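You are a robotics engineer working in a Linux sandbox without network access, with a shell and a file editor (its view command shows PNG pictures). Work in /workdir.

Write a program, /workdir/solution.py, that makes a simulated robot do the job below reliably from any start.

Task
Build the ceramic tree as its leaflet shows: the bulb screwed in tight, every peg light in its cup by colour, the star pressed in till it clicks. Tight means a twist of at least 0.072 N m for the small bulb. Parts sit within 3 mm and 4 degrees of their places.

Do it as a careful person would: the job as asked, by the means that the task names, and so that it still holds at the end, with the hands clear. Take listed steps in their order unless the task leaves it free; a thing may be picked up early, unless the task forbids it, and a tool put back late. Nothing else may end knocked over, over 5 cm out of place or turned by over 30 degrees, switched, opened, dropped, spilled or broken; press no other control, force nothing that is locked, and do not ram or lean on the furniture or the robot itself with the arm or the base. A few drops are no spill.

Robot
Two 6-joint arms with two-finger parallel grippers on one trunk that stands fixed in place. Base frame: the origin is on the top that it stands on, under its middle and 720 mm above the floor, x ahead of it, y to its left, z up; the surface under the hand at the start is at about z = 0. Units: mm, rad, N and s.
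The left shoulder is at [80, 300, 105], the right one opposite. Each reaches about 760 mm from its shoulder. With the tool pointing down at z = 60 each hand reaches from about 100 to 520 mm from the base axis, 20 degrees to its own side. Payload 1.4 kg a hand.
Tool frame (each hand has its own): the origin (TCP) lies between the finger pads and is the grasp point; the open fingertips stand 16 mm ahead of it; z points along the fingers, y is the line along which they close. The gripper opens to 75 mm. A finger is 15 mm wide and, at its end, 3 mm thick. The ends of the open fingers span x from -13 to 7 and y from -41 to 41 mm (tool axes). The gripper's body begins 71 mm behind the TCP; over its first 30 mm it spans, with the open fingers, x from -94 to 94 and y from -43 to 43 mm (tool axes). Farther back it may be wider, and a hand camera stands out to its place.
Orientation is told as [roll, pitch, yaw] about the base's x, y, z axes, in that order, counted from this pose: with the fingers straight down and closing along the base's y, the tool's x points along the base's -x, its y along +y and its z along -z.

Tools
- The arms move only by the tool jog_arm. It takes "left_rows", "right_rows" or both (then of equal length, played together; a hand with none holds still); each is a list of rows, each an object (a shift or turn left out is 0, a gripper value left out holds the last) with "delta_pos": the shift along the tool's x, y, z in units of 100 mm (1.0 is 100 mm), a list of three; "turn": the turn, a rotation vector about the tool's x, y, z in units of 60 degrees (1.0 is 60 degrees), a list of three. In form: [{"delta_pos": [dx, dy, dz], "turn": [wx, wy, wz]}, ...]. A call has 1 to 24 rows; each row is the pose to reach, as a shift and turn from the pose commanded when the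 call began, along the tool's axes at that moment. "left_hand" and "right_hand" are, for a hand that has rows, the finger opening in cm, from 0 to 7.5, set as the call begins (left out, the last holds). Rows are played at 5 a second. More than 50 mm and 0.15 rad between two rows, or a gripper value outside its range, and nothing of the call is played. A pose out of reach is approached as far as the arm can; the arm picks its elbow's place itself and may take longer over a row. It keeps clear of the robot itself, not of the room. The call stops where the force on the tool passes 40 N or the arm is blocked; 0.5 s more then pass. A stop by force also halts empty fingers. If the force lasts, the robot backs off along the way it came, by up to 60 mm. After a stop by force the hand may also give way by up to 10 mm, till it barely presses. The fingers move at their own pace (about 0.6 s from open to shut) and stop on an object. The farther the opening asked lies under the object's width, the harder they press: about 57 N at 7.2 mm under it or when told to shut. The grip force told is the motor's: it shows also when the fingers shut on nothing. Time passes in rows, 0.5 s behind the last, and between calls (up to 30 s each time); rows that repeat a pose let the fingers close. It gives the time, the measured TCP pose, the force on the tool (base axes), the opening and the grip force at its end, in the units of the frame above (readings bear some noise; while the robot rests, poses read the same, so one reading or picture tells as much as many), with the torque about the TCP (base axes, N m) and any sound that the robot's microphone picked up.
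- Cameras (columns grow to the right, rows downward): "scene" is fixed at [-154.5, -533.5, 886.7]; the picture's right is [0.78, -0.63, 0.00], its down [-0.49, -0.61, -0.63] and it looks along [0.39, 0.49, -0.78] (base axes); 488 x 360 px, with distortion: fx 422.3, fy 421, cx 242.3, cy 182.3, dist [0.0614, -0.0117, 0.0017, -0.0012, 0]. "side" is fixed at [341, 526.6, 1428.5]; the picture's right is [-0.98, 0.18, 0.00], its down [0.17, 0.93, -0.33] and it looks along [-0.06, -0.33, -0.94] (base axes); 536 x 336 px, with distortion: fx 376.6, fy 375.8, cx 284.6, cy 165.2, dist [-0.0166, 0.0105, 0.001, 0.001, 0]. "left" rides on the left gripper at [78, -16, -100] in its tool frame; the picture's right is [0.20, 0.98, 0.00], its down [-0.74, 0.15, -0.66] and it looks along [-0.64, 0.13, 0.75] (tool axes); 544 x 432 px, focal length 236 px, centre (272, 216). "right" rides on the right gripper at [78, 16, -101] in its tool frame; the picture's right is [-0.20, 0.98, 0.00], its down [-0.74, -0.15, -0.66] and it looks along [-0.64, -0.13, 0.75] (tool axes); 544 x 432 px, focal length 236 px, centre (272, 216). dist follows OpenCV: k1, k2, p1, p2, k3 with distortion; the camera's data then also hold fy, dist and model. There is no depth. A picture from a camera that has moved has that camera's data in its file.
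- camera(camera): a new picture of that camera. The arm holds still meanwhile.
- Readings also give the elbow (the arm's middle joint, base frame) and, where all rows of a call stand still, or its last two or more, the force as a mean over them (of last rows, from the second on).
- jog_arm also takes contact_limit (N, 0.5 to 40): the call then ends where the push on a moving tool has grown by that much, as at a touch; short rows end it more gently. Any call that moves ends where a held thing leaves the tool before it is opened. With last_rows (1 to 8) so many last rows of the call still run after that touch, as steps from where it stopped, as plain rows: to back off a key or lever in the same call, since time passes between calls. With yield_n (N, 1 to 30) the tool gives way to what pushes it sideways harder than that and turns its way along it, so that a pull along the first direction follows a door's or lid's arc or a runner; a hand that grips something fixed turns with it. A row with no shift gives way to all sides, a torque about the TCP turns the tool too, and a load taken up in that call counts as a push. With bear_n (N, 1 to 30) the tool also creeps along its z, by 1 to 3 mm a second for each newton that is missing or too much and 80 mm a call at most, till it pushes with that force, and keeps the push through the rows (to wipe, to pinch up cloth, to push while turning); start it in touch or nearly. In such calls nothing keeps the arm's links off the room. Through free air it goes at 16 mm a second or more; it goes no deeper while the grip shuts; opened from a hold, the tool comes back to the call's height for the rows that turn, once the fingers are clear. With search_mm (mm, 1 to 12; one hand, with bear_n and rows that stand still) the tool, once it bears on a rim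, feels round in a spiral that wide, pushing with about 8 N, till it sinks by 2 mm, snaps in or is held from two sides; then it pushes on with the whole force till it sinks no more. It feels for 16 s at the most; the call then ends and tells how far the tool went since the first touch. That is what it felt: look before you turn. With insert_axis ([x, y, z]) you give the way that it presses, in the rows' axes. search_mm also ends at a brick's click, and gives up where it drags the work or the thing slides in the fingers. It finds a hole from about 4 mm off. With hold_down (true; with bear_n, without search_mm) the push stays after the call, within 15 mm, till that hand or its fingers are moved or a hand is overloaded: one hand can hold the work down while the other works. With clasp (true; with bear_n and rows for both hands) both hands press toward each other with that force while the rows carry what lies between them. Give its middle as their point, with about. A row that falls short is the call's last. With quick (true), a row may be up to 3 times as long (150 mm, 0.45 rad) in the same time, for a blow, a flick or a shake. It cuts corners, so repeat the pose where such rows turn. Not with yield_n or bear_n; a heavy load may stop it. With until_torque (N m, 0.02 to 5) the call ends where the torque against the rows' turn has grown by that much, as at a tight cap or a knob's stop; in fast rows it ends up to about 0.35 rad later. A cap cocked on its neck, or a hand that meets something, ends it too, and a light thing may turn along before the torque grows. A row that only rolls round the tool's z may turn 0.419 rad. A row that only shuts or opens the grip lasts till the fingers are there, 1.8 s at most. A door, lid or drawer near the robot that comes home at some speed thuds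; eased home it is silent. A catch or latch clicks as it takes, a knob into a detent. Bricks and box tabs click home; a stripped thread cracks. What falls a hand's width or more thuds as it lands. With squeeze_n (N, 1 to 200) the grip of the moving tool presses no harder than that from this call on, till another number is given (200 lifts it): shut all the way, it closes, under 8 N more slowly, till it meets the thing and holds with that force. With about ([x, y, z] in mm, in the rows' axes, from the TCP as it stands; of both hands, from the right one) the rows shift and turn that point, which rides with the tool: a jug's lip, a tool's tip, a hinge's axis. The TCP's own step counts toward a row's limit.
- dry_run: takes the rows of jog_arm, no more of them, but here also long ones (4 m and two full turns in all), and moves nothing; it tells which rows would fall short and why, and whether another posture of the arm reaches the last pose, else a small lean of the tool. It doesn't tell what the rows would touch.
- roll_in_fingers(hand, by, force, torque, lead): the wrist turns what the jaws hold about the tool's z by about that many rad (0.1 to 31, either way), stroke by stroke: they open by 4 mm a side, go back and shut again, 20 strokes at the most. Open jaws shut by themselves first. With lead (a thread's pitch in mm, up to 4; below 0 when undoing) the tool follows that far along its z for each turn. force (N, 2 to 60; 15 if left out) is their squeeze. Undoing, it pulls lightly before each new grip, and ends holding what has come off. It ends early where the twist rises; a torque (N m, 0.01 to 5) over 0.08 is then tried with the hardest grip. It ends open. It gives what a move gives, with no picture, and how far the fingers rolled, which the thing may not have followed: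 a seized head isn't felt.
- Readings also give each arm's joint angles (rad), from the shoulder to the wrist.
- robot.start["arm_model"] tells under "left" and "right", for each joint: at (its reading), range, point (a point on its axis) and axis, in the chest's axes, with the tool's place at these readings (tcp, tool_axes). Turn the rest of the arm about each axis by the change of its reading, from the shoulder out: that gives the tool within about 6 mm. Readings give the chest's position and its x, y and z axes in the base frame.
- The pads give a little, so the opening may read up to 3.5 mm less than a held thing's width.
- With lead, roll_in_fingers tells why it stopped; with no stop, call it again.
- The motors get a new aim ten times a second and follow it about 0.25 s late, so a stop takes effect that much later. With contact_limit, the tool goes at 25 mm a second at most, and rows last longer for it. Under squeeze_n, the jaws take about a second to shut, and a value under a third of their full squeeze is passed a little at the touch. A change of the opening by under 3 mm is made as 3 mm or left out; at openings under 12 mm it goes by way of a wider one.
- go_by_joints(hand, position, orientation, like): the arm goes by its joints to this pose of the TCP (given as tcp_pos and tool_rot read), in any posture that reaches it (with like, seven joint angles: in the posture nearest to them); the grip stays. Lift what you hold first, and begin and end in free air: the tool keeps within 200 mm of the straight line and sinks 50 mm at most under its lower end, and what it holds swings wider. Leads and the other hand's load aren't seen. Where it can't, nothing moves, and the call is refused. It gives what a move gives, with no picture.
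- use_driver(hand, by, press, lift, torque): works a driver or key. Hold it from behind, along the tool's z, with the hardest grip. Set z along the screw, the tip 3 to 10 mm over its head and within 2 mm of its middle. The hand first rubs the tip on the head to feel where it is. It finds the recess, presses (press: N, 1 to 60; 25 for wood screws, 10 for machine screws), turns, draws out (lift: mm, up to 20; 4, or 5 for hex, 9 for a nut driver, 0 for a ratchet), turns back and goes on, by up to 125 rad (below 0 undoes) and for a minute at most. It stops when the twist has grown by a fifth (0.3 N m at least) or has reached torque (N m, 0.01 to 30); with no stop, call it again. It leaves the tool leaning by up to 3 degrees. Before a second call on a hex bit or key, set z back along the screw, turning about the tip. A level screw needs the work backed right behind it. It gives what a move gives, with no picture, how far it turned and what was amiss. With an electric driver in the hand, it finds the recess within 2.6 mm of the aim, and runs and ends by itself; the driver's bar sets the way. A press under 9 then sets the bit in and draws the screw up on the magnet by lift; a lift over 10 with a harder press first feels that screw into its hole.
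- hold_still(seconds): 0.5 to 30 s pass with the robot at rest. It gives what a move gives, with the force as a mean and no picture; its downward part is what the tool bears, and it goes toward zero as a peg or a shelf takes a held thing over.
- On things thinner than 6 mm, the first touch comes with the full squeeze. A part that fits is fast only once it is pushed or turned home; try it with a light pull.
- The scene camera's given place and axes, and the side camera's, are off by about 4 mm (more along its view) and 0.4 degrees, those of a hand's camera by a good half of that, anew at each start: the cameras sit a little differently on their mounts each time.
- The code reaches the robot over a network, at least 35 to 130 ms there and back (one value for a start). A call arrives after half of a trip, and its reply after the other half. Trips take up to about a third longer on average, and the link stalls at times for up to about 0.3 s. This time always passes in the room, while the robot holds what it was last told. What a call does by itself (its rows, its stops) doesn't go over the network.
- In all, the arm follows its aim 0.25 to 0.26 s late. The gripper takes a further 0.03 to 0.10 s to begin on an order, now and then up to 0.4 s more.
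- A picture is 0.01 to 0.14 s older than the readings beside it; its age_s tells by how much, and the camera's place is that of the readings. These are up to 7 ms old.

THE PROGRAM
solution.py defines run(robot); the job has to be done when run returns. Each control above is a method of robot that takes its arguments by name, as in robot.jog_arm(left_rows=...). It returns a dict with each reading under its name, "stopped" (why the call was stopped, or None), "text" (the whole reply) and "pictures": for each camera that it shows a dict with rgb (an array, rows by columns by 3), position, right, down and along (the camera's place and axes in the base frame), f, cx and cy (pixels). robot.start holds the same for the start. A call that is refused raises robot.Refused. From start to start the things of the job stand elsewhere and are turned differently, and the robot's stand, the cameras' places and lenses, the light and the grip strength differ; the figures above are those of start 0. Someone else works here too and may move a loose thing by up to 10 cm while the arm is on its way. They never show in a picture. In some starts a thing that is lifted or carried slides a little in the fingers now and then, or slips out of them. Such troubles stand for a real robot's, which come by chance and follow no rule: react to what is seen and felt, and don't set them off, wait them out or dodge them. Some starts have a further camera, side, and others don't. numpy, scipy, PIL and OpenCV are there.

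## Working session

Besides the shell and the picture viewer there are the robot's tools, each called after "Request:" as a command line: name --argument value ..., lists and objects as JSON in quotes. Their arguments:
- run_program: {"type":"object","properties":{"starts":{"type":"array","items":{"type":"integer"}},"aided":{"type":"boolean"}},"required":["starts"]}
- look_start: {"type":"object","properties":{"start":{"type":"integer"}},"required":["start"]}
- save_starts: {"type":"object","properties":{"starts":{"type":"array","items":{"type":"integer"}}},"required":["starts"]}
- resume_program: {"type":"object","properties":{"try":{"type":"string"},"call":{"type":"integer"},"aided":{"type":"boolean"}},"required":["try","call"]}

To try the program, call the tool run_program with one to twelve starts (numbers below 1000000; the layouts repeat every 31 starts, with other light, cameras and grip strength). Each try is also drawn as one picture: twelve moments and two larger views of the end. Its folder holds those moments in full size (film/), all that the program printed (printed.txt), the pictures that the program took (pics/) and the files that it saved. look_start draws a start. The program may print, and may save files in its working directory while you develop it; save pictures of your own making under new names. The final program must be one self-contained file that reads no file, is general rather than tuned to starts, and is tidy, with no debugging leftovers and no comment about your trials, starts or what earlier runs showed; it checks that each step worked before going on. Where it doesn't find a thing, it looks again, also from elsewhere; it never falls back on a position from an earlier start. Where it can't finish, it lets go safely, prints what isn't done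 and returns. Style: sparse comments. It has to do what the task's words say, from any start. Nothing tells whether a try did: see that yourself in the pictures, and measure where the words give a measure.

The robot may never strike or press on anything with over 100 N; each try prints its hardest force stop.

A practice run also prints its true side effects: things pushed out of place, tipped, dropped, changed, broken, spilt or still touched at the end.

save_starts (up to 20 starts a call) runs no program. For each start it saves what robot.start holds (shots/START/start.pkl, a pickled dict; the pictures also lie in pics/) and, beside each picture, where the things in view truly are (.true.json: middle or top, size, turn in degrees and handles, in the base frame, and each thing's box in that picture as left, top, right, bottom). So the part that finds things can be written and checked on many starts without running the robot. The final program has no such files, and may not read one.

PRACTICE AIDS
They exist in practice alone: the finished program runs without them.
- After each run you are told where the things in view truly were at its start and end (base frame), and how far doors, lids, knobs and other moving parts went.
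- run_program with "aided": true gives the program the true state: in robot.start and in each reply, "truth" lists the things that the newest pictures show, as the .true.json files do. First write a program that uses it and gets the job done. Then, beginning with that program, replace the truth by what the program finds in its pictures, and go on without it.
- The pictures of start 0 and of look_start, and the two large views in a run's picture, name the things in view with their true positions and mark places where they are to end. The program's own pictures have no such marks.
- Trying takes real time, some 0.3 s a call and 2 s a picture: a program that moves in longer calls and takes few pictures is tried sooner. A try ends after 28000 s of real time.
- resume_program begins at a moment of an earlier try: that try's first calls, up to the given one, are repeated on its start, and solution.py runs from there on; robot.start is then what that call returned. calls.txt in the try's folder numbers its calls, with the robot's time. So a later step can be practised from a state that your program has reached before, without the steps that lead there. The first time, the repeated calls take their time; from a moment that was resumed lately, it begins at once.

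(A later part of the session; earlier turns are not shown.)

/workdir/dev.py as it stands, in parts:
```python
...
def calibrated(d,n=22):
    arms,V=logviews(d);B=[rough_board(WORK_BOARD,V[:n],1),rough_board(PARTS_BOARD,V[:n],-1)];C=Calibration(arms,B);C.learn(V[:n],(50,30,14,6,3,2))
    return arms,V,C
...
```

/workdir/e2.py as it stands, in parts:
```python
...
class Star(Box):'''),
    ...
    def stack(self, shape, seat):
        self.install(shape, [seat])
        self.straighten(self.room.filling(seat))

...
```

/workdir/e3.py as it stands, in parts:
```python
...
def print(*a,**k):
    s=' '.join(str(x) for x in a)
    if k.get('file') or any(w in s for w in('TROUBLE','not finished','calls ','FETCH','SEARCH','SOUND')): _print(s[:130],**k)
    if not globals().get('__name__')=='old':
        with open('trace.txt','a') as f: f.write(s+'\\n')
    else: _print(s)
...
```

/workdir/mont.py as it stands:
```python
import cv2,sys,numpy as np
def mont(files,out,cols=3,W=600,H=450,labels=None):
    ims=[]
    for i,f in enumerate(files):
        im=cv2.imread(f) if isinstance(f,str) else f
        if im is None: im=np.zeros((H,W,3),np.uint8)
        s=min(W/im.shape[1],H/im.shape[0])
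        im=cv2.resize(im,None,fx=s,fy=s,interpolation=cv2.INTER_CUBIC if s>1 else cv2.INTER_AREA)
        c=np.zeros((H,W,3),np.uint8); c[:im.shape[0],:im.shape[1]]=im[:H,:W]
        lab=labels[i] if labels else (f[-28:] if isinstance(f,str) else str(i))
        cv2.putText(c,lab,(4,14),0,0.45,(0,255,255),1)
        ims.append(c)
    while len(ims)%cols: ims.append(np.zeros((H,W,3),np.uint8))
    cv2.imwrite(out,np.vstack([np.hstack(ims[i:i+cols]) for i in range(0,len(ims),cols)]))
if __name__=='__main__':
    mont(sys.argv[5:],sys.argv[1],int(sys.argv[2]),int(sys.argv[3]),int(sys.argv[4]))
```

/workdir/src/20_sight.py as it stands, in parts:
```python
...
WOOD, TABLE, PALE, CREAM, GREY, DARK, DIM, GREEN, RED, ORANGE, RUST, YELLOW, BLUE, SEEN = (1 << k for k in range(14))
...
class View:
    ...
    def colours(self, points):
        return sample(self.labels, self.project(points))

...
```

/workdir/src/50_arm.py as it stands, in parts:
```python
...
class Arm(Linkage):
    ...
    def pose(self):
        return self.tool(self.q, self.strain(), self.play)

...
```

View /workdir/v/a.png

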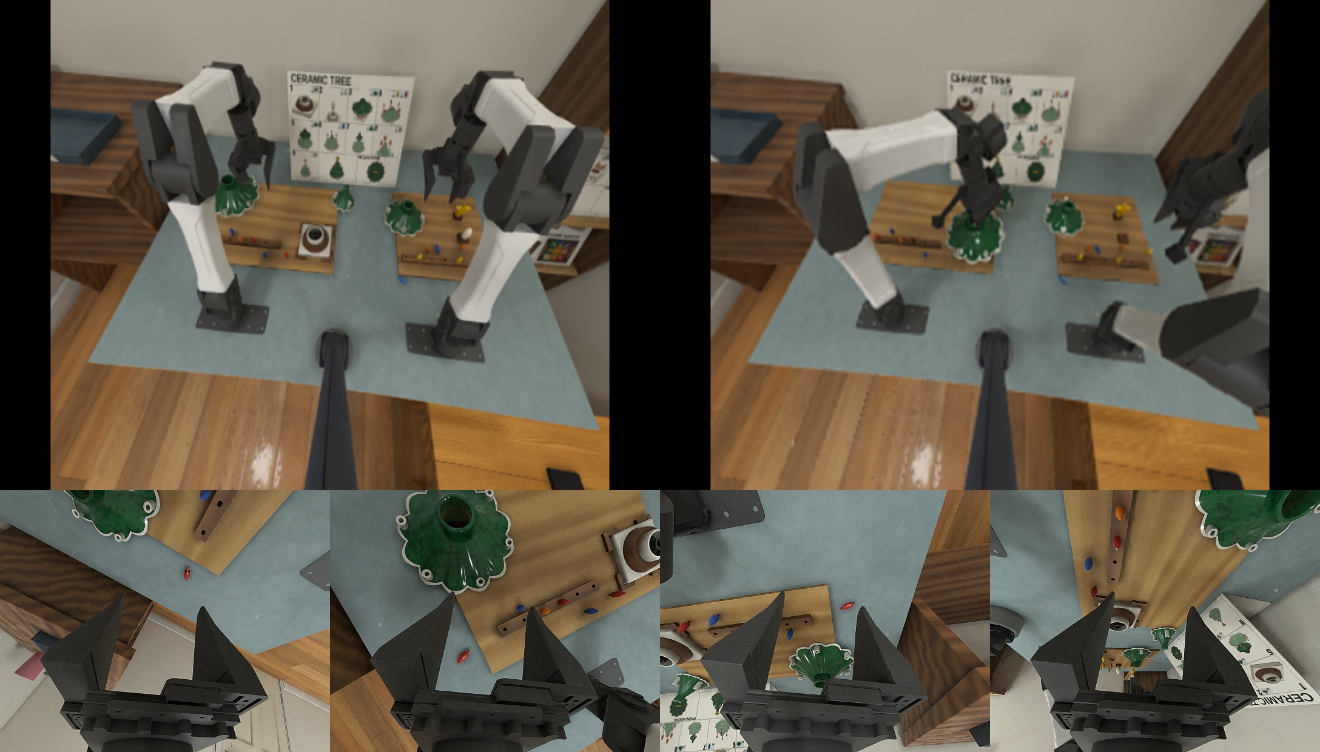

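```bash
cd /workdir && python3 - <<'E'
import cv2,glob,numpy as np,os
ims=[]
for n in (0,1,2,5,8,9,10,14,16,17,22,29):
    im=cv2.resize(cv2.imread(f'shots/{n}/pics/000_scene.png'),(350,260));cv2.putText(im,str(n),(5,20),0,.7,(0,255,255),2);ims.append(im)
cv2.imwrite('v/a.png',np.vstack([np.hstack(ims[i:i+4]) for i in (0,4,8)]))
E
cat > t29.py <<'E'
from dev import *
for d in sorted(glob.glob('runs/017*'))+sorted(glob.glob('runs/016*')):
    arms,V,C=calibrated(d);xs=np.arange(-200,900,5.);ys=np.arange(-900,900,5.)
    P=np.stack(np.meshgrid(xs,ys,[0.],indexing='ij'),-1)[:,:,0];yes=np.zeros(P.shape[:2]);no=yes.copy()
    for v in V[:22]:
        l=v.colours(P);yes+=l&TABLE>0;no+=(l>0)&(l&TABLE==0)
    T=(yes>no)&(yes>0);a=T[(xs>200)&(xs<450)].mean(0)>.5;b=T[:,(abs(ys)>450)&(abs(ys)<560)].mean(1)>.3
    print(d[9:],'y',ys[a].min(),ys[a].max(),'x',xs[b].min(),xs[b].max(),'boards',C.boards[0].pose[0][:2].round(),C.boards[1].pose[0][:2].round())
E
python3 t29.py
```

```text
start31 y -615.0 640.0 x -65.0 740.0 boards [351. 247.] [ 372. -339.]
start32 y -620.0 635.0 x -70.0 730.0 boards [343. 244.] [ 364. -342.]
start33 y -565.0 685.0 x -55.0 750.0 boards [360. 295.] [ 380. -291.]
start36 y -620.0 635.0 x -60.0 745.0 boards [357. 245.] [ 373. -339.]
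start37 y -615.0 640.0 x -75.0 745.0 boards [346. 249.] [ 375. -336.]
start39 y -610.0 645.0 x -60.0 760.0 boards [357. 253.] [ 389. -332.]
start41 y -515.0 735.0 x -55.0 750.0 boards [360. 345.] [ 376. -260.]
start43 y -620.0 635.0 x -65.0 750.0 boards [359. 242.] [ 372. -344.]
start46 y -620.0 635.0 x -80.0 730.0 boards [343. 244.] [ 359. -342.]
start47 y -610.0 645.0 x -115.0 700.0 boards [303. 251.] [ 328. -326.]
start48 y -575.0 680.0 x -120.0 705.0 boards [311. 289.] [ 307. -311.]
start49 y -570.0 685.0 x -60.0 750.0 boards [361. 295.] [ 369. -273.]
start11 y -520.0 735.0 x -70.0 745.0 boards [358. 341.] [ 358. -276.]
start26 y -620.0 635.0 x -125.0 685.0 boards [294. 243.] [ 311. -343.]
start3 y -620.0 635.0 x -60.0 755.0 boards [365. 243.] [ 379. -332.]
start9 y -615.0 640.0 x -65.0 740.0 boards [350. 249.] [ 374. -337.]
```

View /workdir/v/a.png

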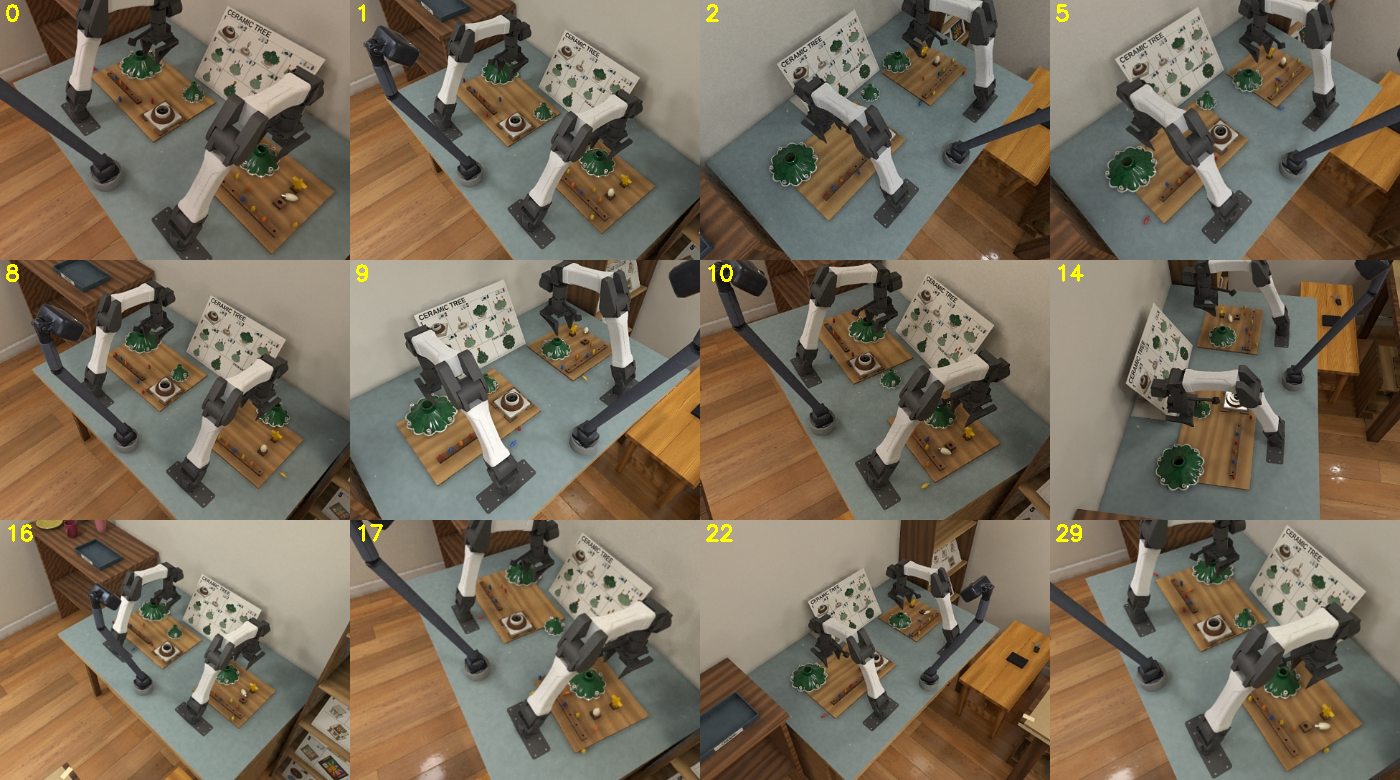

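```bash
cd /workdir && wc -l src/*.py x*.py && cat src/10_geom.py src/35_room.py src/50_arm.py
```

```text
  173 src/10_geom.py
  154 src/20_sight.py
  191 src/30_shapes.py
  118 src/35_room.py
  106 src/40_calib.py
  153 src/45_find.py
  159 src/50_arm.py
  177 src/55_plan.py
  499 src/70_job.py
   71 xa.py
   13 xb.py
   40 xd.py
   22 xe.py
   28 xk.py
    8 xs.py
 1912 total
"""Builds the ceramic tree: bulb, three tiers with their peg lights, star.

Lengths are in mm, angles in rad. A pose is a pair (position, rotation matrix).
"""
import contextlib
import copy
import itertools

import cv2
import numpy as np
from scipy.optimize import linear_sum_assignment
from scipy.sparse.csgraph import dijkstra
from scipy.spatial.transform import Rotation

EX, EY, UP = np.eye(3)
DOWNWARD = np.diag([-1.0, 1.0, -1.0])
rad = np.radians
norm = np.linalg.norm


class Trouble(Exception):
    """A step didn't work out."""


# ---------------------------------------------------------------- geometry

def unit(v):
    return v / (norm(v, axis=-1, keepdims=True) + 1e-12)


def wrap(a, period=2 * np.pi):
    return (a + period / 2) % period - period / 2


def rot(w):
    return Rotation.from_rotvec(w).as_matrix()


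def rotvec(R):
    return Rotation.from_matrix(R).as_rotvec()


def spin(axis, a):
    """Rotations about a coordinate axis, for any array of angles."""
    a = np.asarray(a, float)
    i, j = (axis + 1) % 3, (axis + 2) % 3
    R = np.zeros(a.shape + (3, 3))
    R[..., axis, axis] = 1
    R[..., i, i] = R[..., j, j] = np.cos(a)
    R[..., j, i] = np.sin(a)
    R[..., i, j] = -R[..., j, i]
    return R


def apply(R, v):
    return (R @ np.asarray(v, float)[..., None])[..., 0]


def compose(a, b):
    return a[0] + apply(a[1], b[0]), a[1] @ b[1]


def invert(a):
    Rt = np.swapaxes(a[1], -1, -2)
    return -apply(Rt, a[0]), Rt


def shifted(pose, d):
    return pose[0] + d, pose[1]


def nudged(pose, twist):
    return pose[0] + twist[:3], rot(twist[3:]) @ pose[1]


def gap(a, b):
    """The twist that takes pose b to pose a."""
    return np.r_[a[0] - b[0], rotvec(a[1] @ b[1].T)]


def carry(d):
    """Maps a twist about one point to the same twist about a point d away."""
    A = np.eye(6)
    A[:3, 3:] = np.cross(np.eye(3), d).T
    return A


def standing(p, yaw=0.0):
    return np.array(p, float), spin(2, yaw)


def pointing(axis):
    """A frame whose z is the given axis and whose y is level."""
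    return spin(2, np.arctan2(axis[1], axis[0])) @ spin(1, np.arccos(np.clip(axis[2], -1, 1)))


def yaw_of(R):
    return np.arctan2(R[1, 0] - R[0, 1], R[0, 0] + R[1, 1])


def angle(a, b=UP):
    return np.arccos(np.clip(a @ b, -1, 1))


def heading(a):
    return np.stack([np.cos(a), np.sin(a), 0 * np.asarray(a)], -1)


# ---------------------------------------------------------------- kinematics

LINKS = np.array([[20, 0, 0], [0, 0, 264], [-60, 0, 245], [0, 0, 74], [0, 0, 0], [44, 0, 166.3]])
AXES = (2, 1, 1, 1, 0, 2)
LOWEST = np.array([-2.2, -1.535, 0.4, -1.535, -1.535, -2.059])
HIGHEST = np.array([2.2, 2.059, 3.054, 1.535, 1.535, 2.059])


def chain(base, q):
    """The points of the six joints and the TCP, and the six link frames."""
    points, frames, R = [base + 0 * q[..., :3]], [], np.eye(3)
    for j in range(6):
        R = R @ spin(AXES[j], q[..., j])
        frames.append(R)
        points.append(points[-1] + R @ LINKS[j])
    return points, frames


def forward(base, q):
    points, frames = chain(base, q)
    return points[6], frames[5]


def jacobian(base, q):
    points, frames = chain(base, q)
    axes = np.array([R[:, a] for R, a in zip(frames, AXES)])
    return np.vstack([np.cross(axes, points[6] - np.array(points[:6])).T, axes.T])


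def inverse(base, pose):
    """Elbow-up joint angles; nan where the pose is too far."""
    wrist = pose[0] - pose[1] @ LINKS[5] - base
    swing = np.arctan2(wrist[..., 1], wrist[..., 0])
    M = spin(2, -swing) @ pose[1]
    pitch = np.arctan2(M[..., 0, 2], M[..., 2, 2]) % (2 * np.pi)
    r = np.hypot(wrist[..., 0], wrist[..., 1]) - LINKS[0, 0] - LINKS[3, 2] * np.sin(pitch)
    z = wrist[..., 2] - LINKS[3, 2] * np.cos(pitch)
    upper, fore = norm(LINKS[1]), norm(LINKS[2])
    c = (r * r + z * z - upper ** 2 - fore ** 2) / (2 * upper * fore)
    bend = np.arccos(np.where(np.abs(c) <= 1, c, np.nan))
    shoulder = np.arctan2(r, z) - np.arctan2(fore * np.sin(bend), upper + fore * np.cos(bend))
    elbow = bend - np.arctan2(LINKS[2, 0], LINKS[2, 2])
    return np.stack([swing, shoulder, elbow, pitch - shoulder - elbow,
                     -np.arcsin(np.clip(M[..., 1, 2], -1, 1)), np.arctan2(M[..., 1, 0], M[..., 1, 1])], -1)


def leeway(q):
    """How far the joints are from their ends; -1 where there is no solution."""
    return np.nan_to_num(np.minimum(q - LOWEST, HIGHEST - q).min(-1), nan=-1.0)


def weight_torque(base, q):
    """The torque (N m) that the arm's own weight puts on each joint."""
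    P, frames = chain(base, q)
    masses = (0, 1.4, 1.0, 0.45, 0.4, 0.8)
    middles = [P[1], (P[1] + P[2]) / 2, (P[2] + P[3]) / 2, (P[3] + P[4]) / 2,
               P[4] + 20 * frames[4][..., 2], P[6] - frames[5] @ np.array([30.0, 0, 95])]
    torques = []
    for j in range(6):
        lever = sum(m * (c - P[j]) for m, c in zip(masses[j:], middles[j:])) * 9.81e-3
        axis = frames[j][..., AXES[j]]
        torques.append(axis[..., 1] * lever[..., 0] - axis[..., 0] * lever[..., 1])
    return np.stack(torques, -1)


# ---------------------------------------------------------------- the room

FAR = 40.0  # clearances are only told apart below this
HOVER = 30.0


class Thing:
    def __init__(self, shape, pose, seat=None):
        self.shape, self.pose, self.seat, self.lost = shape, pose, seat, False

    def point(self, z):
        return self.pose[0] + z * self.pose[1][:, 2]


class Seat:
    """A place for a part, depth deep in a host or, with no host, in the open. It is clear at the height lift."""

    def __init__(self, host, place, depth=3.0, lift=HOVER):
        self.host, self.place, self.depth, self.lift = host, place, depth, lift

    def pose(self):
        return compose(self.host.pose, self.place) if self.host else self.place


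def hand_spheres(opening, sign):
    """Spheres (x, y, z, radius) in the tool's frame that cover fingers, body and camera."""
    spheres = []
    for z in (14.3, 11, 6.5, 1, -6, -14, -23, -33, -44, -55):
        r = np.interp(z, (-58, -40, -20, 0, 16), (28, 20, 11, 6, 3)) / 2
        back = np.interp(z, (-52, -40, -30, 0, 16), (-94, -65, -50, -20, -6))
        for x in np.linspace(back + r, 6 - r, 4 if z > 0 else 5):
            spheres += [(x, side * (opening / 2 + r), z, r) for side in (-1, 1)]
    spheres += [(x, y, z, 19) for x in (-79, -56, -33, -10) for y in (-28, 0, 28) for z in (-70, -95)]
    spheres += [(-44, 0, -125, 36), (90, -16 * sign, -114, 23), (55, -10 * sign, -115, 12), (25, 0, -115, 12)]
    return np.array(spheres)


def arm_spheres(arm, q, hand):
    """Middles and radii of the hand's spheres, then of wrist, forearm and, last, three on the upper arm."""
    P, frames = chain(0, arm.bent(q))
    limbs = [P[4], P[3]] + [P[2] + u * (P[3] - P[2]) for u in (0, 0.25, 0.5, 0.75)]
    limbs += [P[1] + u * (P[2] - P[1]) for u in (0.25, 0.5, 0.75)]
    middles = np.concatenate([P[6][..., None, :] + hand[:, :3] @ np.swapaxes(frames[5], -1, -2), np.stack(limbs, -2)], -2)
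    return arm.footing()[0] + middles @ arm.footing()[1].T, np.r_[hand[:, 3], 55, 45, 55, 40, 38, 38, 36, 36, 36]


class Room:
    """What stands on the table, and how close an arm comes to it."""

    def __init__(self, arms, boards):
        self.arms, self.boards, self.parts = arms, boards, []
        work, spare = boards
        self.stand = Thing(STAND, compose(work.pose, standing([-60, -158, BOARD_TOP])))
        self.leaflet = Thing(Box(30, 255, 290), compose(work.pose, (np.array([220.0, -241, 0]), spin(1, rad(20)))))
        self.furniture = [self.stand, Thing(Box(66, 66, 10), self.stand.pose), self.leaflet,
                          Thing(Round([(50, 0), (50, 900)]), standing([0, 0, 0])), Thing(Box(50, 900, 900), standing([760, 0, 0]))]
        for board, middle, half in ((work, (-85, 70), (12, 112, 21)), (spare, (-100, 5), (12, 132, 21)),
                                    (spare, (-20, -70), (14, 14, 24.5)), (spare, (60, -70), (10, 10, 24))):
            self.furniture.append(Thing(Box(*half), compose(board.pose, standing([*middle, 0]))))
        for arm in arms:
            foot = standing(arm.footing()[0] * [1, 1, 0])
            self.furniture += [Thing(Box(37, 101, 20), foot), Thing(Round([(45, 0), (45, 60), (62, 100), (62, 140), (40, 165)]), foot),
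                               Thing(Box(900, 50, 900), standing([0, 750 * arm.sign, 0]))]
        self.fixed = [*boards, *self.furniture, Thing(Box(2000, 2000, 100), standing([0, 0, -100]))]
        self.racks = [Seat(board, standing([*hole, 12]), PEG_STEM) for board in boards for hole in board.shape.holes]
        self.holders = {BULB: Seat(spare, standing([-20, -70, 12]), 12.5),
                        STAR: Seat(spare, standing([60, -70, 12], rad(90)), STAR_STEM)}

    def floor(self, point):
        return BOARD_TOP * any(all(abs((point - b.pose[0]) @ b.pose[1])[:2] < b.shape.half[:2]) for b in self.boards)

    def on_table(self, point):
        return 0 < point[0] < 680 and abs(point[1]) < 690 and self.distances(point[None], np.zeros(1), [self.leaflet])[0] > -15

    def off_tree(self, point):
        """How far a point lies outside the ground that the tree will cover."""
        return norm((point - self.stand.pose[0])[:2]) - LARGE.radius

    def stores(self, shape):
        """The empty racks or holder for a part."""
        seats = [] if isinstance(shape, (Tier, Bundle)) else [self.holders[shape]] if shape in self.holders else self.racks
        return [seat for seat in seats if self.filling(seat) is None]

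    def filling(self, seat):
        return next((part for part in self.parts if part.seat is seat and not part.lost), None)

    def in_hand(self, shape):
        return [arm.held for arm in self.arms if arm.held and arm.held.shape is shape]

    def distances(self, middles, radii, things):
        """The gap between the spheres and each of the things."""
        gaps = np.full(middles.shape[:-2] + (len(things),), FAR)
        for k, thing in enumerate(things):
            offsets = middles - thing.pose[0]
            near = np.einsum('...i,...i', offsets, offsets) < (thing.shape.reach + radii + FAR) ** 2
            if near.any():
                d = np.full(near.shape, np.inf)
                d[near] = thing.shape.distance(offsets[near] @ thing.pose[1])
                gaps[..., k] = np.minimum((d - radii).min(-1), FAR)
        return gaps

    def clearances(self, arm, q, hand):
        """The arm's gaps to the things, to its own upper arm and to the other arm, parked."""
        middles, radii = arm_spheres(arm, q, hand)
        other = self.arms[arm is self.arms[0]]
        others, sizes = arm_spheres(other, mirrored(PARKED, other), hand_spheres(40, other.sign)[::4])
        big = np.flatnonzero(radii[:-9] > 11.5)[::-2]
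        own = norm(middles[..., big, None, :] - middles[..., None, -3:, :], axis=-1) - radii[big, None] - radii[-3:]
        big = np.r_[big, -9:-3]
        across = norm(middles[..., big, None, :] - others, axis=-1) - radii[big, None] - sizes - 20
        gaps = self.distances(middles[..., :-3, :], radii[:-3], self.fixed + self.parts)
        return np.concatenate([gaps, *(np.minimum(d.min((-1, -2)), FAR)[..., None] for d in (own, across))], -1)

    def in_sight(self, eye, point, skip=None):
        ray = point + np.arange(14, min(250, norm(eye - point)), 5)[:, None] * unit(eye - point)
        return self.distances(ray, np.zeros(len(ray)), [t for t in self.fixed + self.parts if t is not skip]).min() > 1


# ---------------------------------------------------------------- motion

PAD = np.array([0, 0, 10.0])  # the spot between the pads that meets a part's waist
FRICTION = np.array([0.008, 0.007, 0.010, 0.011, 0.0118, 0.0105])  # how far an unloaded joint trails its aim
SCATTER = np.array([0.0011, 0.0026, 0.0022, 0.0011, 0.0011, 0.0011])  # of a joint's small steps


def spaced(base, corners, pace):
    """Joint rows along straight legs in joint space, about pace mm apart."""
    rows = []
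    for a, b in zip(corners, corners[1:]):
        p, R = forward(base, np.linspace(a, b, 7))
        turn = norm(rotvec(np.swapaxes(R[:-1], 1, 2) @ R[1:]), axis=1)
        length = 6 * max(norm(np.diff(p, axis=0), axis=1).max(), 300 * turn.max())
        rows.extend(np.linspace(a, b, int(length / pace) + 2)[1:])
    return np.array(rows)


class Arm(Linkage):
    """Moves in joint space, leading each joint's aim by its friction."""

    def __init__(self, robot, side):
        self.robot, self.side, self.sign = robot, side, 1 if side == 'left' else -1
        start = robot.start
        points, picture = start['arm_model'][side]['point'], start['pictures'][side]
        base = np.array(start['chest position']) + [points[0][0], points[0][1], points[1][2]]
        super().__init__(base, compose(invert(self.read(start)), self.camera_pose(picture)))
        self.grey = picture['rgb'][345:420, 190:370].mean((0, 1)).astype('f4')
        self.friction, self.droop, self.play = FRICTION.copy(), np.zeros(6), np.zeros(6)
        self.q = self.aim = inverse(base, self.read(start))
        self.held = None  # a part, with its pose in the tool's frame
        self.sounds = ''
        self.note(start)

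    def read(self, reply):
        R = Rotation.from_euler('xyz', reply[f'{self.side}_tool_rot']).as_matrix()
        return np.array(reply[f'{self.side}_tcp_pos'], float), R @ DOWNWARD

    @staticmethod
    def camera_pose(picture):
        axes = np.array([picture['right'], picture['down'], picture['along']]).T
        return np.array(picture['position'], float), rot(rotvec(axes))

    def note(self, reply):
        q = inverse(self.base, self.read(reply))
        self.play = np.clip(self.play + (q - self.q) / 0.004, -1, 1)
        self.q, self.width, self.reply = q, reply[f'{self.side}_width'], reply
        self.sounds += str(reply.get('heard', ''))

    def call(self, control, **arguments):
        try:
            self.note(control(**arguments))
        except self.robot.Refused as refusal:
            raise Trouble(f'a move of the {self.side} arm was refused: {refusal}') from refusal

    def strain(self):
        return self.aim - self.q

    def pose(self):
        return self.tool(self.q, self.strain(), self.play)

    def look(self):
        picture = self.robot.camera(camera=self.side)['pictures'][self.side]
        q = inverse(self.base, compose(self.camera_pose(picture), invert(self.mount)))
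        return View(picture, self, (q, self.strain(), self.play))

    def lead(self, q, force=0.0):
        """How far the aim lies ahead of a resting arm that bears its load and presses down with force."""
        load = self.held.shape.weight if self.held else 0
        rise = (carry(forward(0, q)[1] @ PAD) @ jacobian(0, q))[2]
        return self.droop + rise * (load - force) / 1000 / STIFFNESS

    def lag(self, q):
        return self.friction + 0.1 * abs(weight_torque(self.base, q)) / STIFFNESS

    def relax(self):
        """Aims at where the arm is, which also makes the aim known again."""
        self.aim = self.q + self.lead(self.q)
        p, R = forward(self.base, self.aim)
        turn = Rotation.from_matrix(R @ DOWNWARD).as_euler('xyz')
        self.call(self.robot.go_by_joints, hand=self.side, position=p.tolist(), orientation=turn.tolist())

    def rows(self, aims):
        p, R = compose(invert(forward(self.base, self.aim)), forward(self.base, aims))
        return {f'{self.side}_rows': [{'delta_pos': a.tolist(), 'turn': w.tolist()}
                                      for a, w in zip(p / 100, rotvec(R) / rad(60))]}

    def jog(self, aims, **options):
        aims = spaced(self.base, [self.aim, *np.clip(aims, LOWEST + 0.01, HIGHEST - 0.01)], 43)
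        for part in np.array_split(aims, (len(aims) + 20) // 21):
            self.call(self.robot.jog_arm, **self.rows(part), **options)
            self.aim = part[-1]
            if self.reply['stopped'] or 'out of reach' in self.reply['text']:
                why = self.reply['stopped'] or 'out of reach'
                self.relax()
                raise Trouble(f'the {self.side} arm stopped: {why}')

    def glide(self, corners, pace=35, learn=True, force=0.0):
        path = spaced(self.base, [self.q, *corners], pace)
        steps = np.diff([self.q, *path], axis=0)
        ways = np.clip(steps / 0.0007, -1, 1)
        rests = path + [self.lead(q, force) for q in path]
        aims = rests + self.lag(path) * ways
        self.jog([*aims, aims[-1], aims[-1], aims[-1], rests[-1]])
        short = np.clip(path[-1] - self.q, -0.008, 0.008) * (abs(steps[-4:].sum(0)) > 0.02) * (learn and not self.held)
        self.droop = self.droop + 0.1 * short
        self.friction = np.clip(self.friction + 0.1 * short * ways[-1], 0.5 * FRICTION, 2 * FRICTION)

    def slide(self, goal, pace=8):
        """Takes the tool straight to a pose."""
        way = gap(goal, self.pose())
        shares = np.linspace(1, 0, int(norm(way[:3]) / 15) + 2)[1:]
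        path = np.array([self.joints(nudged(goal, -share * way)) for share in shares])
        if leeway(path).min() < 0.01 or abs(np.diff([self.q, *path], axis=0)).max() > 0.5:
            raise Trouble(f'the {self.side} arm cannot reach there')
        self.glide(path, pace, False)

    def miss(self, goal, point):
        """The twist, about a point in the tool's frame, that is left to the goal."""
        return gap(*(compose(pose, (point, np.eye(3))) for pose in (goal, self.pose())))

    def settle(self, goal, point, tolerance, tries=7):
        """Brings a point that rides with the tool to its goal, by the joints that do so most surely."""
        weights = np.array([1, 1, 0.45, 25, 25, 25])
        for _ in range(tries):
            miss = weights * self.miss(goal, point)
            if norm(miss[:2]) < tolerance and norm(miss[2:]) < 2 * tolerance:
                return
            J = weights[:, None] * (carry(self.pose()[1] @ point) @ jacobian(self.base, self.q))
            options = []
            for used in np.array(list(itertools.product((0, 1), repeat=6)))[1:]:
                change = np.linalg.solve((J * used).T @ (J * used) + 100 * np.eye(6), (J * used).T @ miss)
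                options.append((np.sum((miss - J @ change) ** 2) + np.sum((J * used * SCATTER) ** 2), change))
            change = min(options, key=lambda option: option[0])[1]
            if abs(change).max() > 0.015:
                self.glide([self.q + change], 3, False)
            else:
                self.pulse(change)

    def pulse(self, change):
        """Moves joints by a few mrad: a brief push past their friction, then rest."""
        rest = self.q + self.lead(self.q)
        push = np.sign(change) * (abs(change) > 0.0005) * (1.2 * self.lag(self.q) + abs(change) * 2.5)
        self.jog([rest + push, rest + change])

    def bear(self, force):
        self.jog([self.q + self.lead(self.q, force)] * 4)

    def grip(self, opening, squeeze=200, rows=4):
        self.jog([self.q + self.lead(self.q)] * rows, **{f'{self.side}_hand': opening / 10}, squeeze_n=squeeze)

    def spheres(self):
        hand = hand_spheres(self.width, self.sign)
        if not self.held:
            return hand
        (p, R), own = self.held.pose, self.held.shape.spheres
        return np.vstack([np.c_[p + own[:, :3] @ R.T, own[:, 3]], hand])
```

```bash
cd /workdir && cat src/55_plan.py
```

```text
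# ---------------------------------------------------------------- planning

GRIPS = spin(2, rad(np.arange(0, 360, 10))[:, None]) @ spin(1, rad(np.arange(-90, 91, 7.5))) @ DOWNWARD
VERTICAL = 12  # the tilt, among GRIPS, that runs along the part's axis
SPARE = 12.0  # how much wider than a part the fingers open
RANDOM = np.random.default_rng(0)


def upright(pose):
    return pose[1][2, 2] > 0.7


def reachable(q):
    """How freely the joints can move there, with the wrist kept off the base's axis."""
    wrist = chain(0, np.nan_to_num(q))[0][4]
    out = wrist[..., 0] * np.cos(q[..., 0]) + wrist[..., 1] * np.sin(q[..., 0])
    return np.where((out > 105) & (q[..., 1] > -0.8), leeway(q), -1)


def grip_poses(room, shape, pose):
    """The tool's poses for all grips on a part at rest, and how far each had to be raised."""
    R = pose[1] @ GRIPS
    waist = pose[0] + shape.waist * pose[1][:, 2]
    lowest = pose[0][2] + shape.shoulder if upright(pose) else room.floor(waist) + 1.5
    tips = np.array(list(itertools.product((-6, 6), (-shape.width / 2 - 9, shape.width / 2 + 9), (16,)))) - PAD
    rise = np.maximum(lowest - waist[2] - (R[..., 2, :] @ tips.T).min(-1), 0)
    return (waist - R @ PAD + rise[..., None] * UP, R), rise


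def pose_costs(room, arm, tools, opening, lift):
    """How awkward each tool pose is, with the way straight up from it; inf where it won't do."""
    costs = np.full(tools[0].shape[:-1], np.inf)
    q = np.stack([arm.joints(shifted(tools, h * UP)) for h in (0, lift / 3, lift)])
    free = reachable(q).min(0)
    ok = (free > 0.05) & (abs(q[2] - q[0]).max(-1) < 0.7)
    if ok.any():
        gaps = room.clearances(arm, q[:, ok], hand_spheres(opening, arm.sign)).min(0)
        crowded = np.where(gaps > 0.8, (np.maximum(14 - gaps, 0) / 9) ** 2, np.inf).sum(-1)
        eye, stem = compose(tools, arm.mount)[0][ok], compose(tools, (PAD, np.eye(3)))[0][ok] - 12 * UP
        sight = np.linspace(eye, stem, 12, axis=1)[:, 1:9] + 10 * UP
        hidden = room.distances(sight, np.zeros(8), room.parts + room.furniture[:1]).min(-1) < 6
        costs[ok] = crowded + 2 * hidden + (np.maximum(0.25 - free[ok], 0) / 0.1) ** 2 + norm(q[0][ok][:, 4:], axis=1) ** 2 / 4
    return costs


def grip_costs(room, arm, shape, pose, lift):
    tools, rise = grip_poses(room, shape, pose)
    costs = pose_costs(room, arm, tools, shape.width + SPARE, lift)
    slant = np.arccos(np.clip(-tools[1][..., 2, 2], -1, 1))
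    costs += slant ** 2 + (tools[1][..., 2, 1] / 0.2) ** 2 + np.where(rise < 5.5, rise / 4, np.inf)
    if isinstance(shape, Lamp):
        end_on = abs(unit(GRIPS @ (arm.mount[0] - PAD))[..., 2]) > np.cos(rad(20))
        costs += end_on * (1 if upright(pose) else 5)
    if shape is STAR:
        costs[abs(GRIPS[..., 1, 1]) < 0.99] = np.inf
    return costs


def folded(costs, shape):
    """Each arm's least cost among grips that the part's symmetry makes alike."""
    return costs.reshape(2, shape.turns, -1).min(1)


def open_spots(room, shape):
    """Free places in the open to lay a part down for a new grip."""
    spots = []
    for x, y in itertools.product(range(200, 451, 50), range(-440, 441, 40)):
        floors = {room.floor(p) for p in circle(shape.radius + 25, 0, 8, (x, y, 0))}
        foot = np.array([x, y, min(floors)], float)
        space = room.distances(foot[None] + 15 * UP, np.full(1, shape.radius + 35.0), room.parts + room.furniture).min()
        if len(floors) == 1 and space > 0 and room.off_tree(foot) > shape.radius + 50:
            spots.append((norm(foot[:2] - [330, 0]) - 4 * space, foot))
    feet = []
    for _, foot in sorted(spots, key=lambda spot: spot[0]):
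        if len(feet) < 3 and all(norm(foot - other) > 140 for other in feet):
            feet.append(foot)
    if isinstance(shape, (Tier, Bundle)):
        return [Seat(None, standing(foot, a)) for foot in feet for a in rad([0, 30])]
    return [Seat(None, lying(shape, foot + shape.width / 2 * UP, a)) for foot in feet for a in rad(np.arange(0, 360, 60))]


def spare_seats(room, shape):
    return room.stores(shape) + open_spots(room, shape)


def next_move(room, parts, seats, noise):
    """The part, arm, grip and seat of the easiest move; the seat may be a stop on the way.

    Where no grip will do, the part comes with None for the rest.
    """
    shape = parts[0].shape

    def tables(pose, seat):
        costs = np.array([grip_costs(room, arm, shape, pose, seat.lift if seat else HOVER) for arm in room.arms])
        return costs + noise * RANDOM.random((2, 1, costs.shape[2]))

    def moves(origins, targets):
        a, b = (np.array([folded(costs, shape) for costs in group]) for group in (origins, targets))
        return a[:, None] + b

    picks = [tables(part.pose, part.seat) for part in parts]
    places = [tables(seat.pose(), seat) for seat in seats]
    direct = moves(picks, places).min((2, 3))
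    k, goal = min(zip(*linear_sum_assignment(np.minimum(direct, 40))), key=lambda pair: direct[pair])
    if direct[k, goal] > 12:
        count, seats = len(seats), seats + spare_seats(room, shape)
        places += [tables(seat.pose(), seat) for seat in seats[count:]]
        onward = dijkstra(moves(places, places).min((2, 3)) + 6, indices=goal if len(parts) > 1 else range(count), min_only=True)
        goal = np.argmin(moves([picks[k]], places)[0].min((1, 2)) + onward + 1e3 * np.isinf(onward))
    totals = picks[k].reshape(2, shape.turns, -1) + folded(places[goal], shape)[:, None]
    if not np.isfinite(totals.min()):
        return parts[k], None, None, None
    side, *grip = np.unravel_index(totals.argmin(), picks[k].shape)
    return parts[k], room.arms[side], tuple(grip), seats[goal]


def placing(room, arm, held, seat):
    """The turn about its axis with which a held part is set down most easily, and its cost."""
    shape = held.shape
    turns = standing([0, 0, 0], np.arange(shape.turns) * 2 * np.pi / shape.turns)
    tools = compose(compose(seat.pose(), turns), invert(held.pose))
    costs = pose_costs(room, arm, tools, shape.width + SPARE, seat.lift)
    if not upright(seat.pose()):
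        costs += (tools[1][:, 2, 1] / 0.2) ** 2
    return (turns[0], turns[1][costs.argmin()]), costs.min()


def raised_postures(arm, q):
    p, R = arm.tool(q)
    straight = arm.joints((p + np.array([[30], [60], [110]]) * UP, R))
    leaned = q + np.array([[0.15], [0.3], [0.55]]) * [0, -1, 0, 0, 0, 0]
    levelled = leaned + np.array([[0.1], [0.2], [0.3]]) * [0, 0, -1, 1, 0, 0]
    return np.vstack([straight, leaned, levelled])


def route(room, arm, goal, margin=16.0):
    """The corners of a way in joint space that keeps clear of the room."""
    ends, hand = np.array([arm.q, goal]), arm.spheres()
    spots, end_gaps = arm.tool(ends)[0], room.clearances(arm, ends, hand)
    end_free = min(0.03, reachable(ends).min())

    def clear(a, b):
        q = np.vstack([a, spaced(arm.base, [a, b], 10)])
        away = norm(arm.tool(q)[0][:, None] - spots, axis=2)
        need = np.minimum((end_gaps - 2 + 0.15 * away[..., None]).min(1), margin)
        return reachable(q).min() >= end_free - 0.01 and (room.clearances(arm, q, hand) >= need).all()

    for count in (0, 40, 150):
        nodes = [ends] + [raised_postures(arm, q) for q in (*ends, ends.mean(0))] + [[mirrored(RAISED, arm)]]
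        about = ends[0] + RANDOM.random((count, 1)) * (ends[1] - ends[0]) - [0, 0.3, 0, 0, 0, 0]
        nodes = np.vstack(nodes + [about + RANDOM.normal(0, 0.35, (count, 6))])
        usable = reachable(nodes) > 0.03
        usable[usable] = room.clearances(arm, nodes[usable], hand).min(-1) > 3
        usable[:2] = True
        nodes = nodes[usable]
        lengths = norm((nodes[:, None] - nodes) * [3, 4, 3, 2, 2, 1], axis=2) + 0.7
        checked = {}
        for _ in range(150):
            before = dijkstra(lengths, indices=1, return_predecessors=True)[1]
            if before[0] < 0:
                break
            way = [0]
            while way[-1] != 1:
                way.append(before[way[-1]])
            for a, b in zip(way, way[1:]):
                if (a, b) not in checked:
                    checked[a, b] = clear(nodes[a], nodes[b])
                if not checked[a, b]:
                    lengths[a, b] = lengths[b, a] = np.inf
                    break
            else:
                return nodes[way[1:]]
    if margin > 8:
        return route(room, arm, goal, 8.0)
    raise Trouble(f'no clear way for the {arm.side} arm')
```

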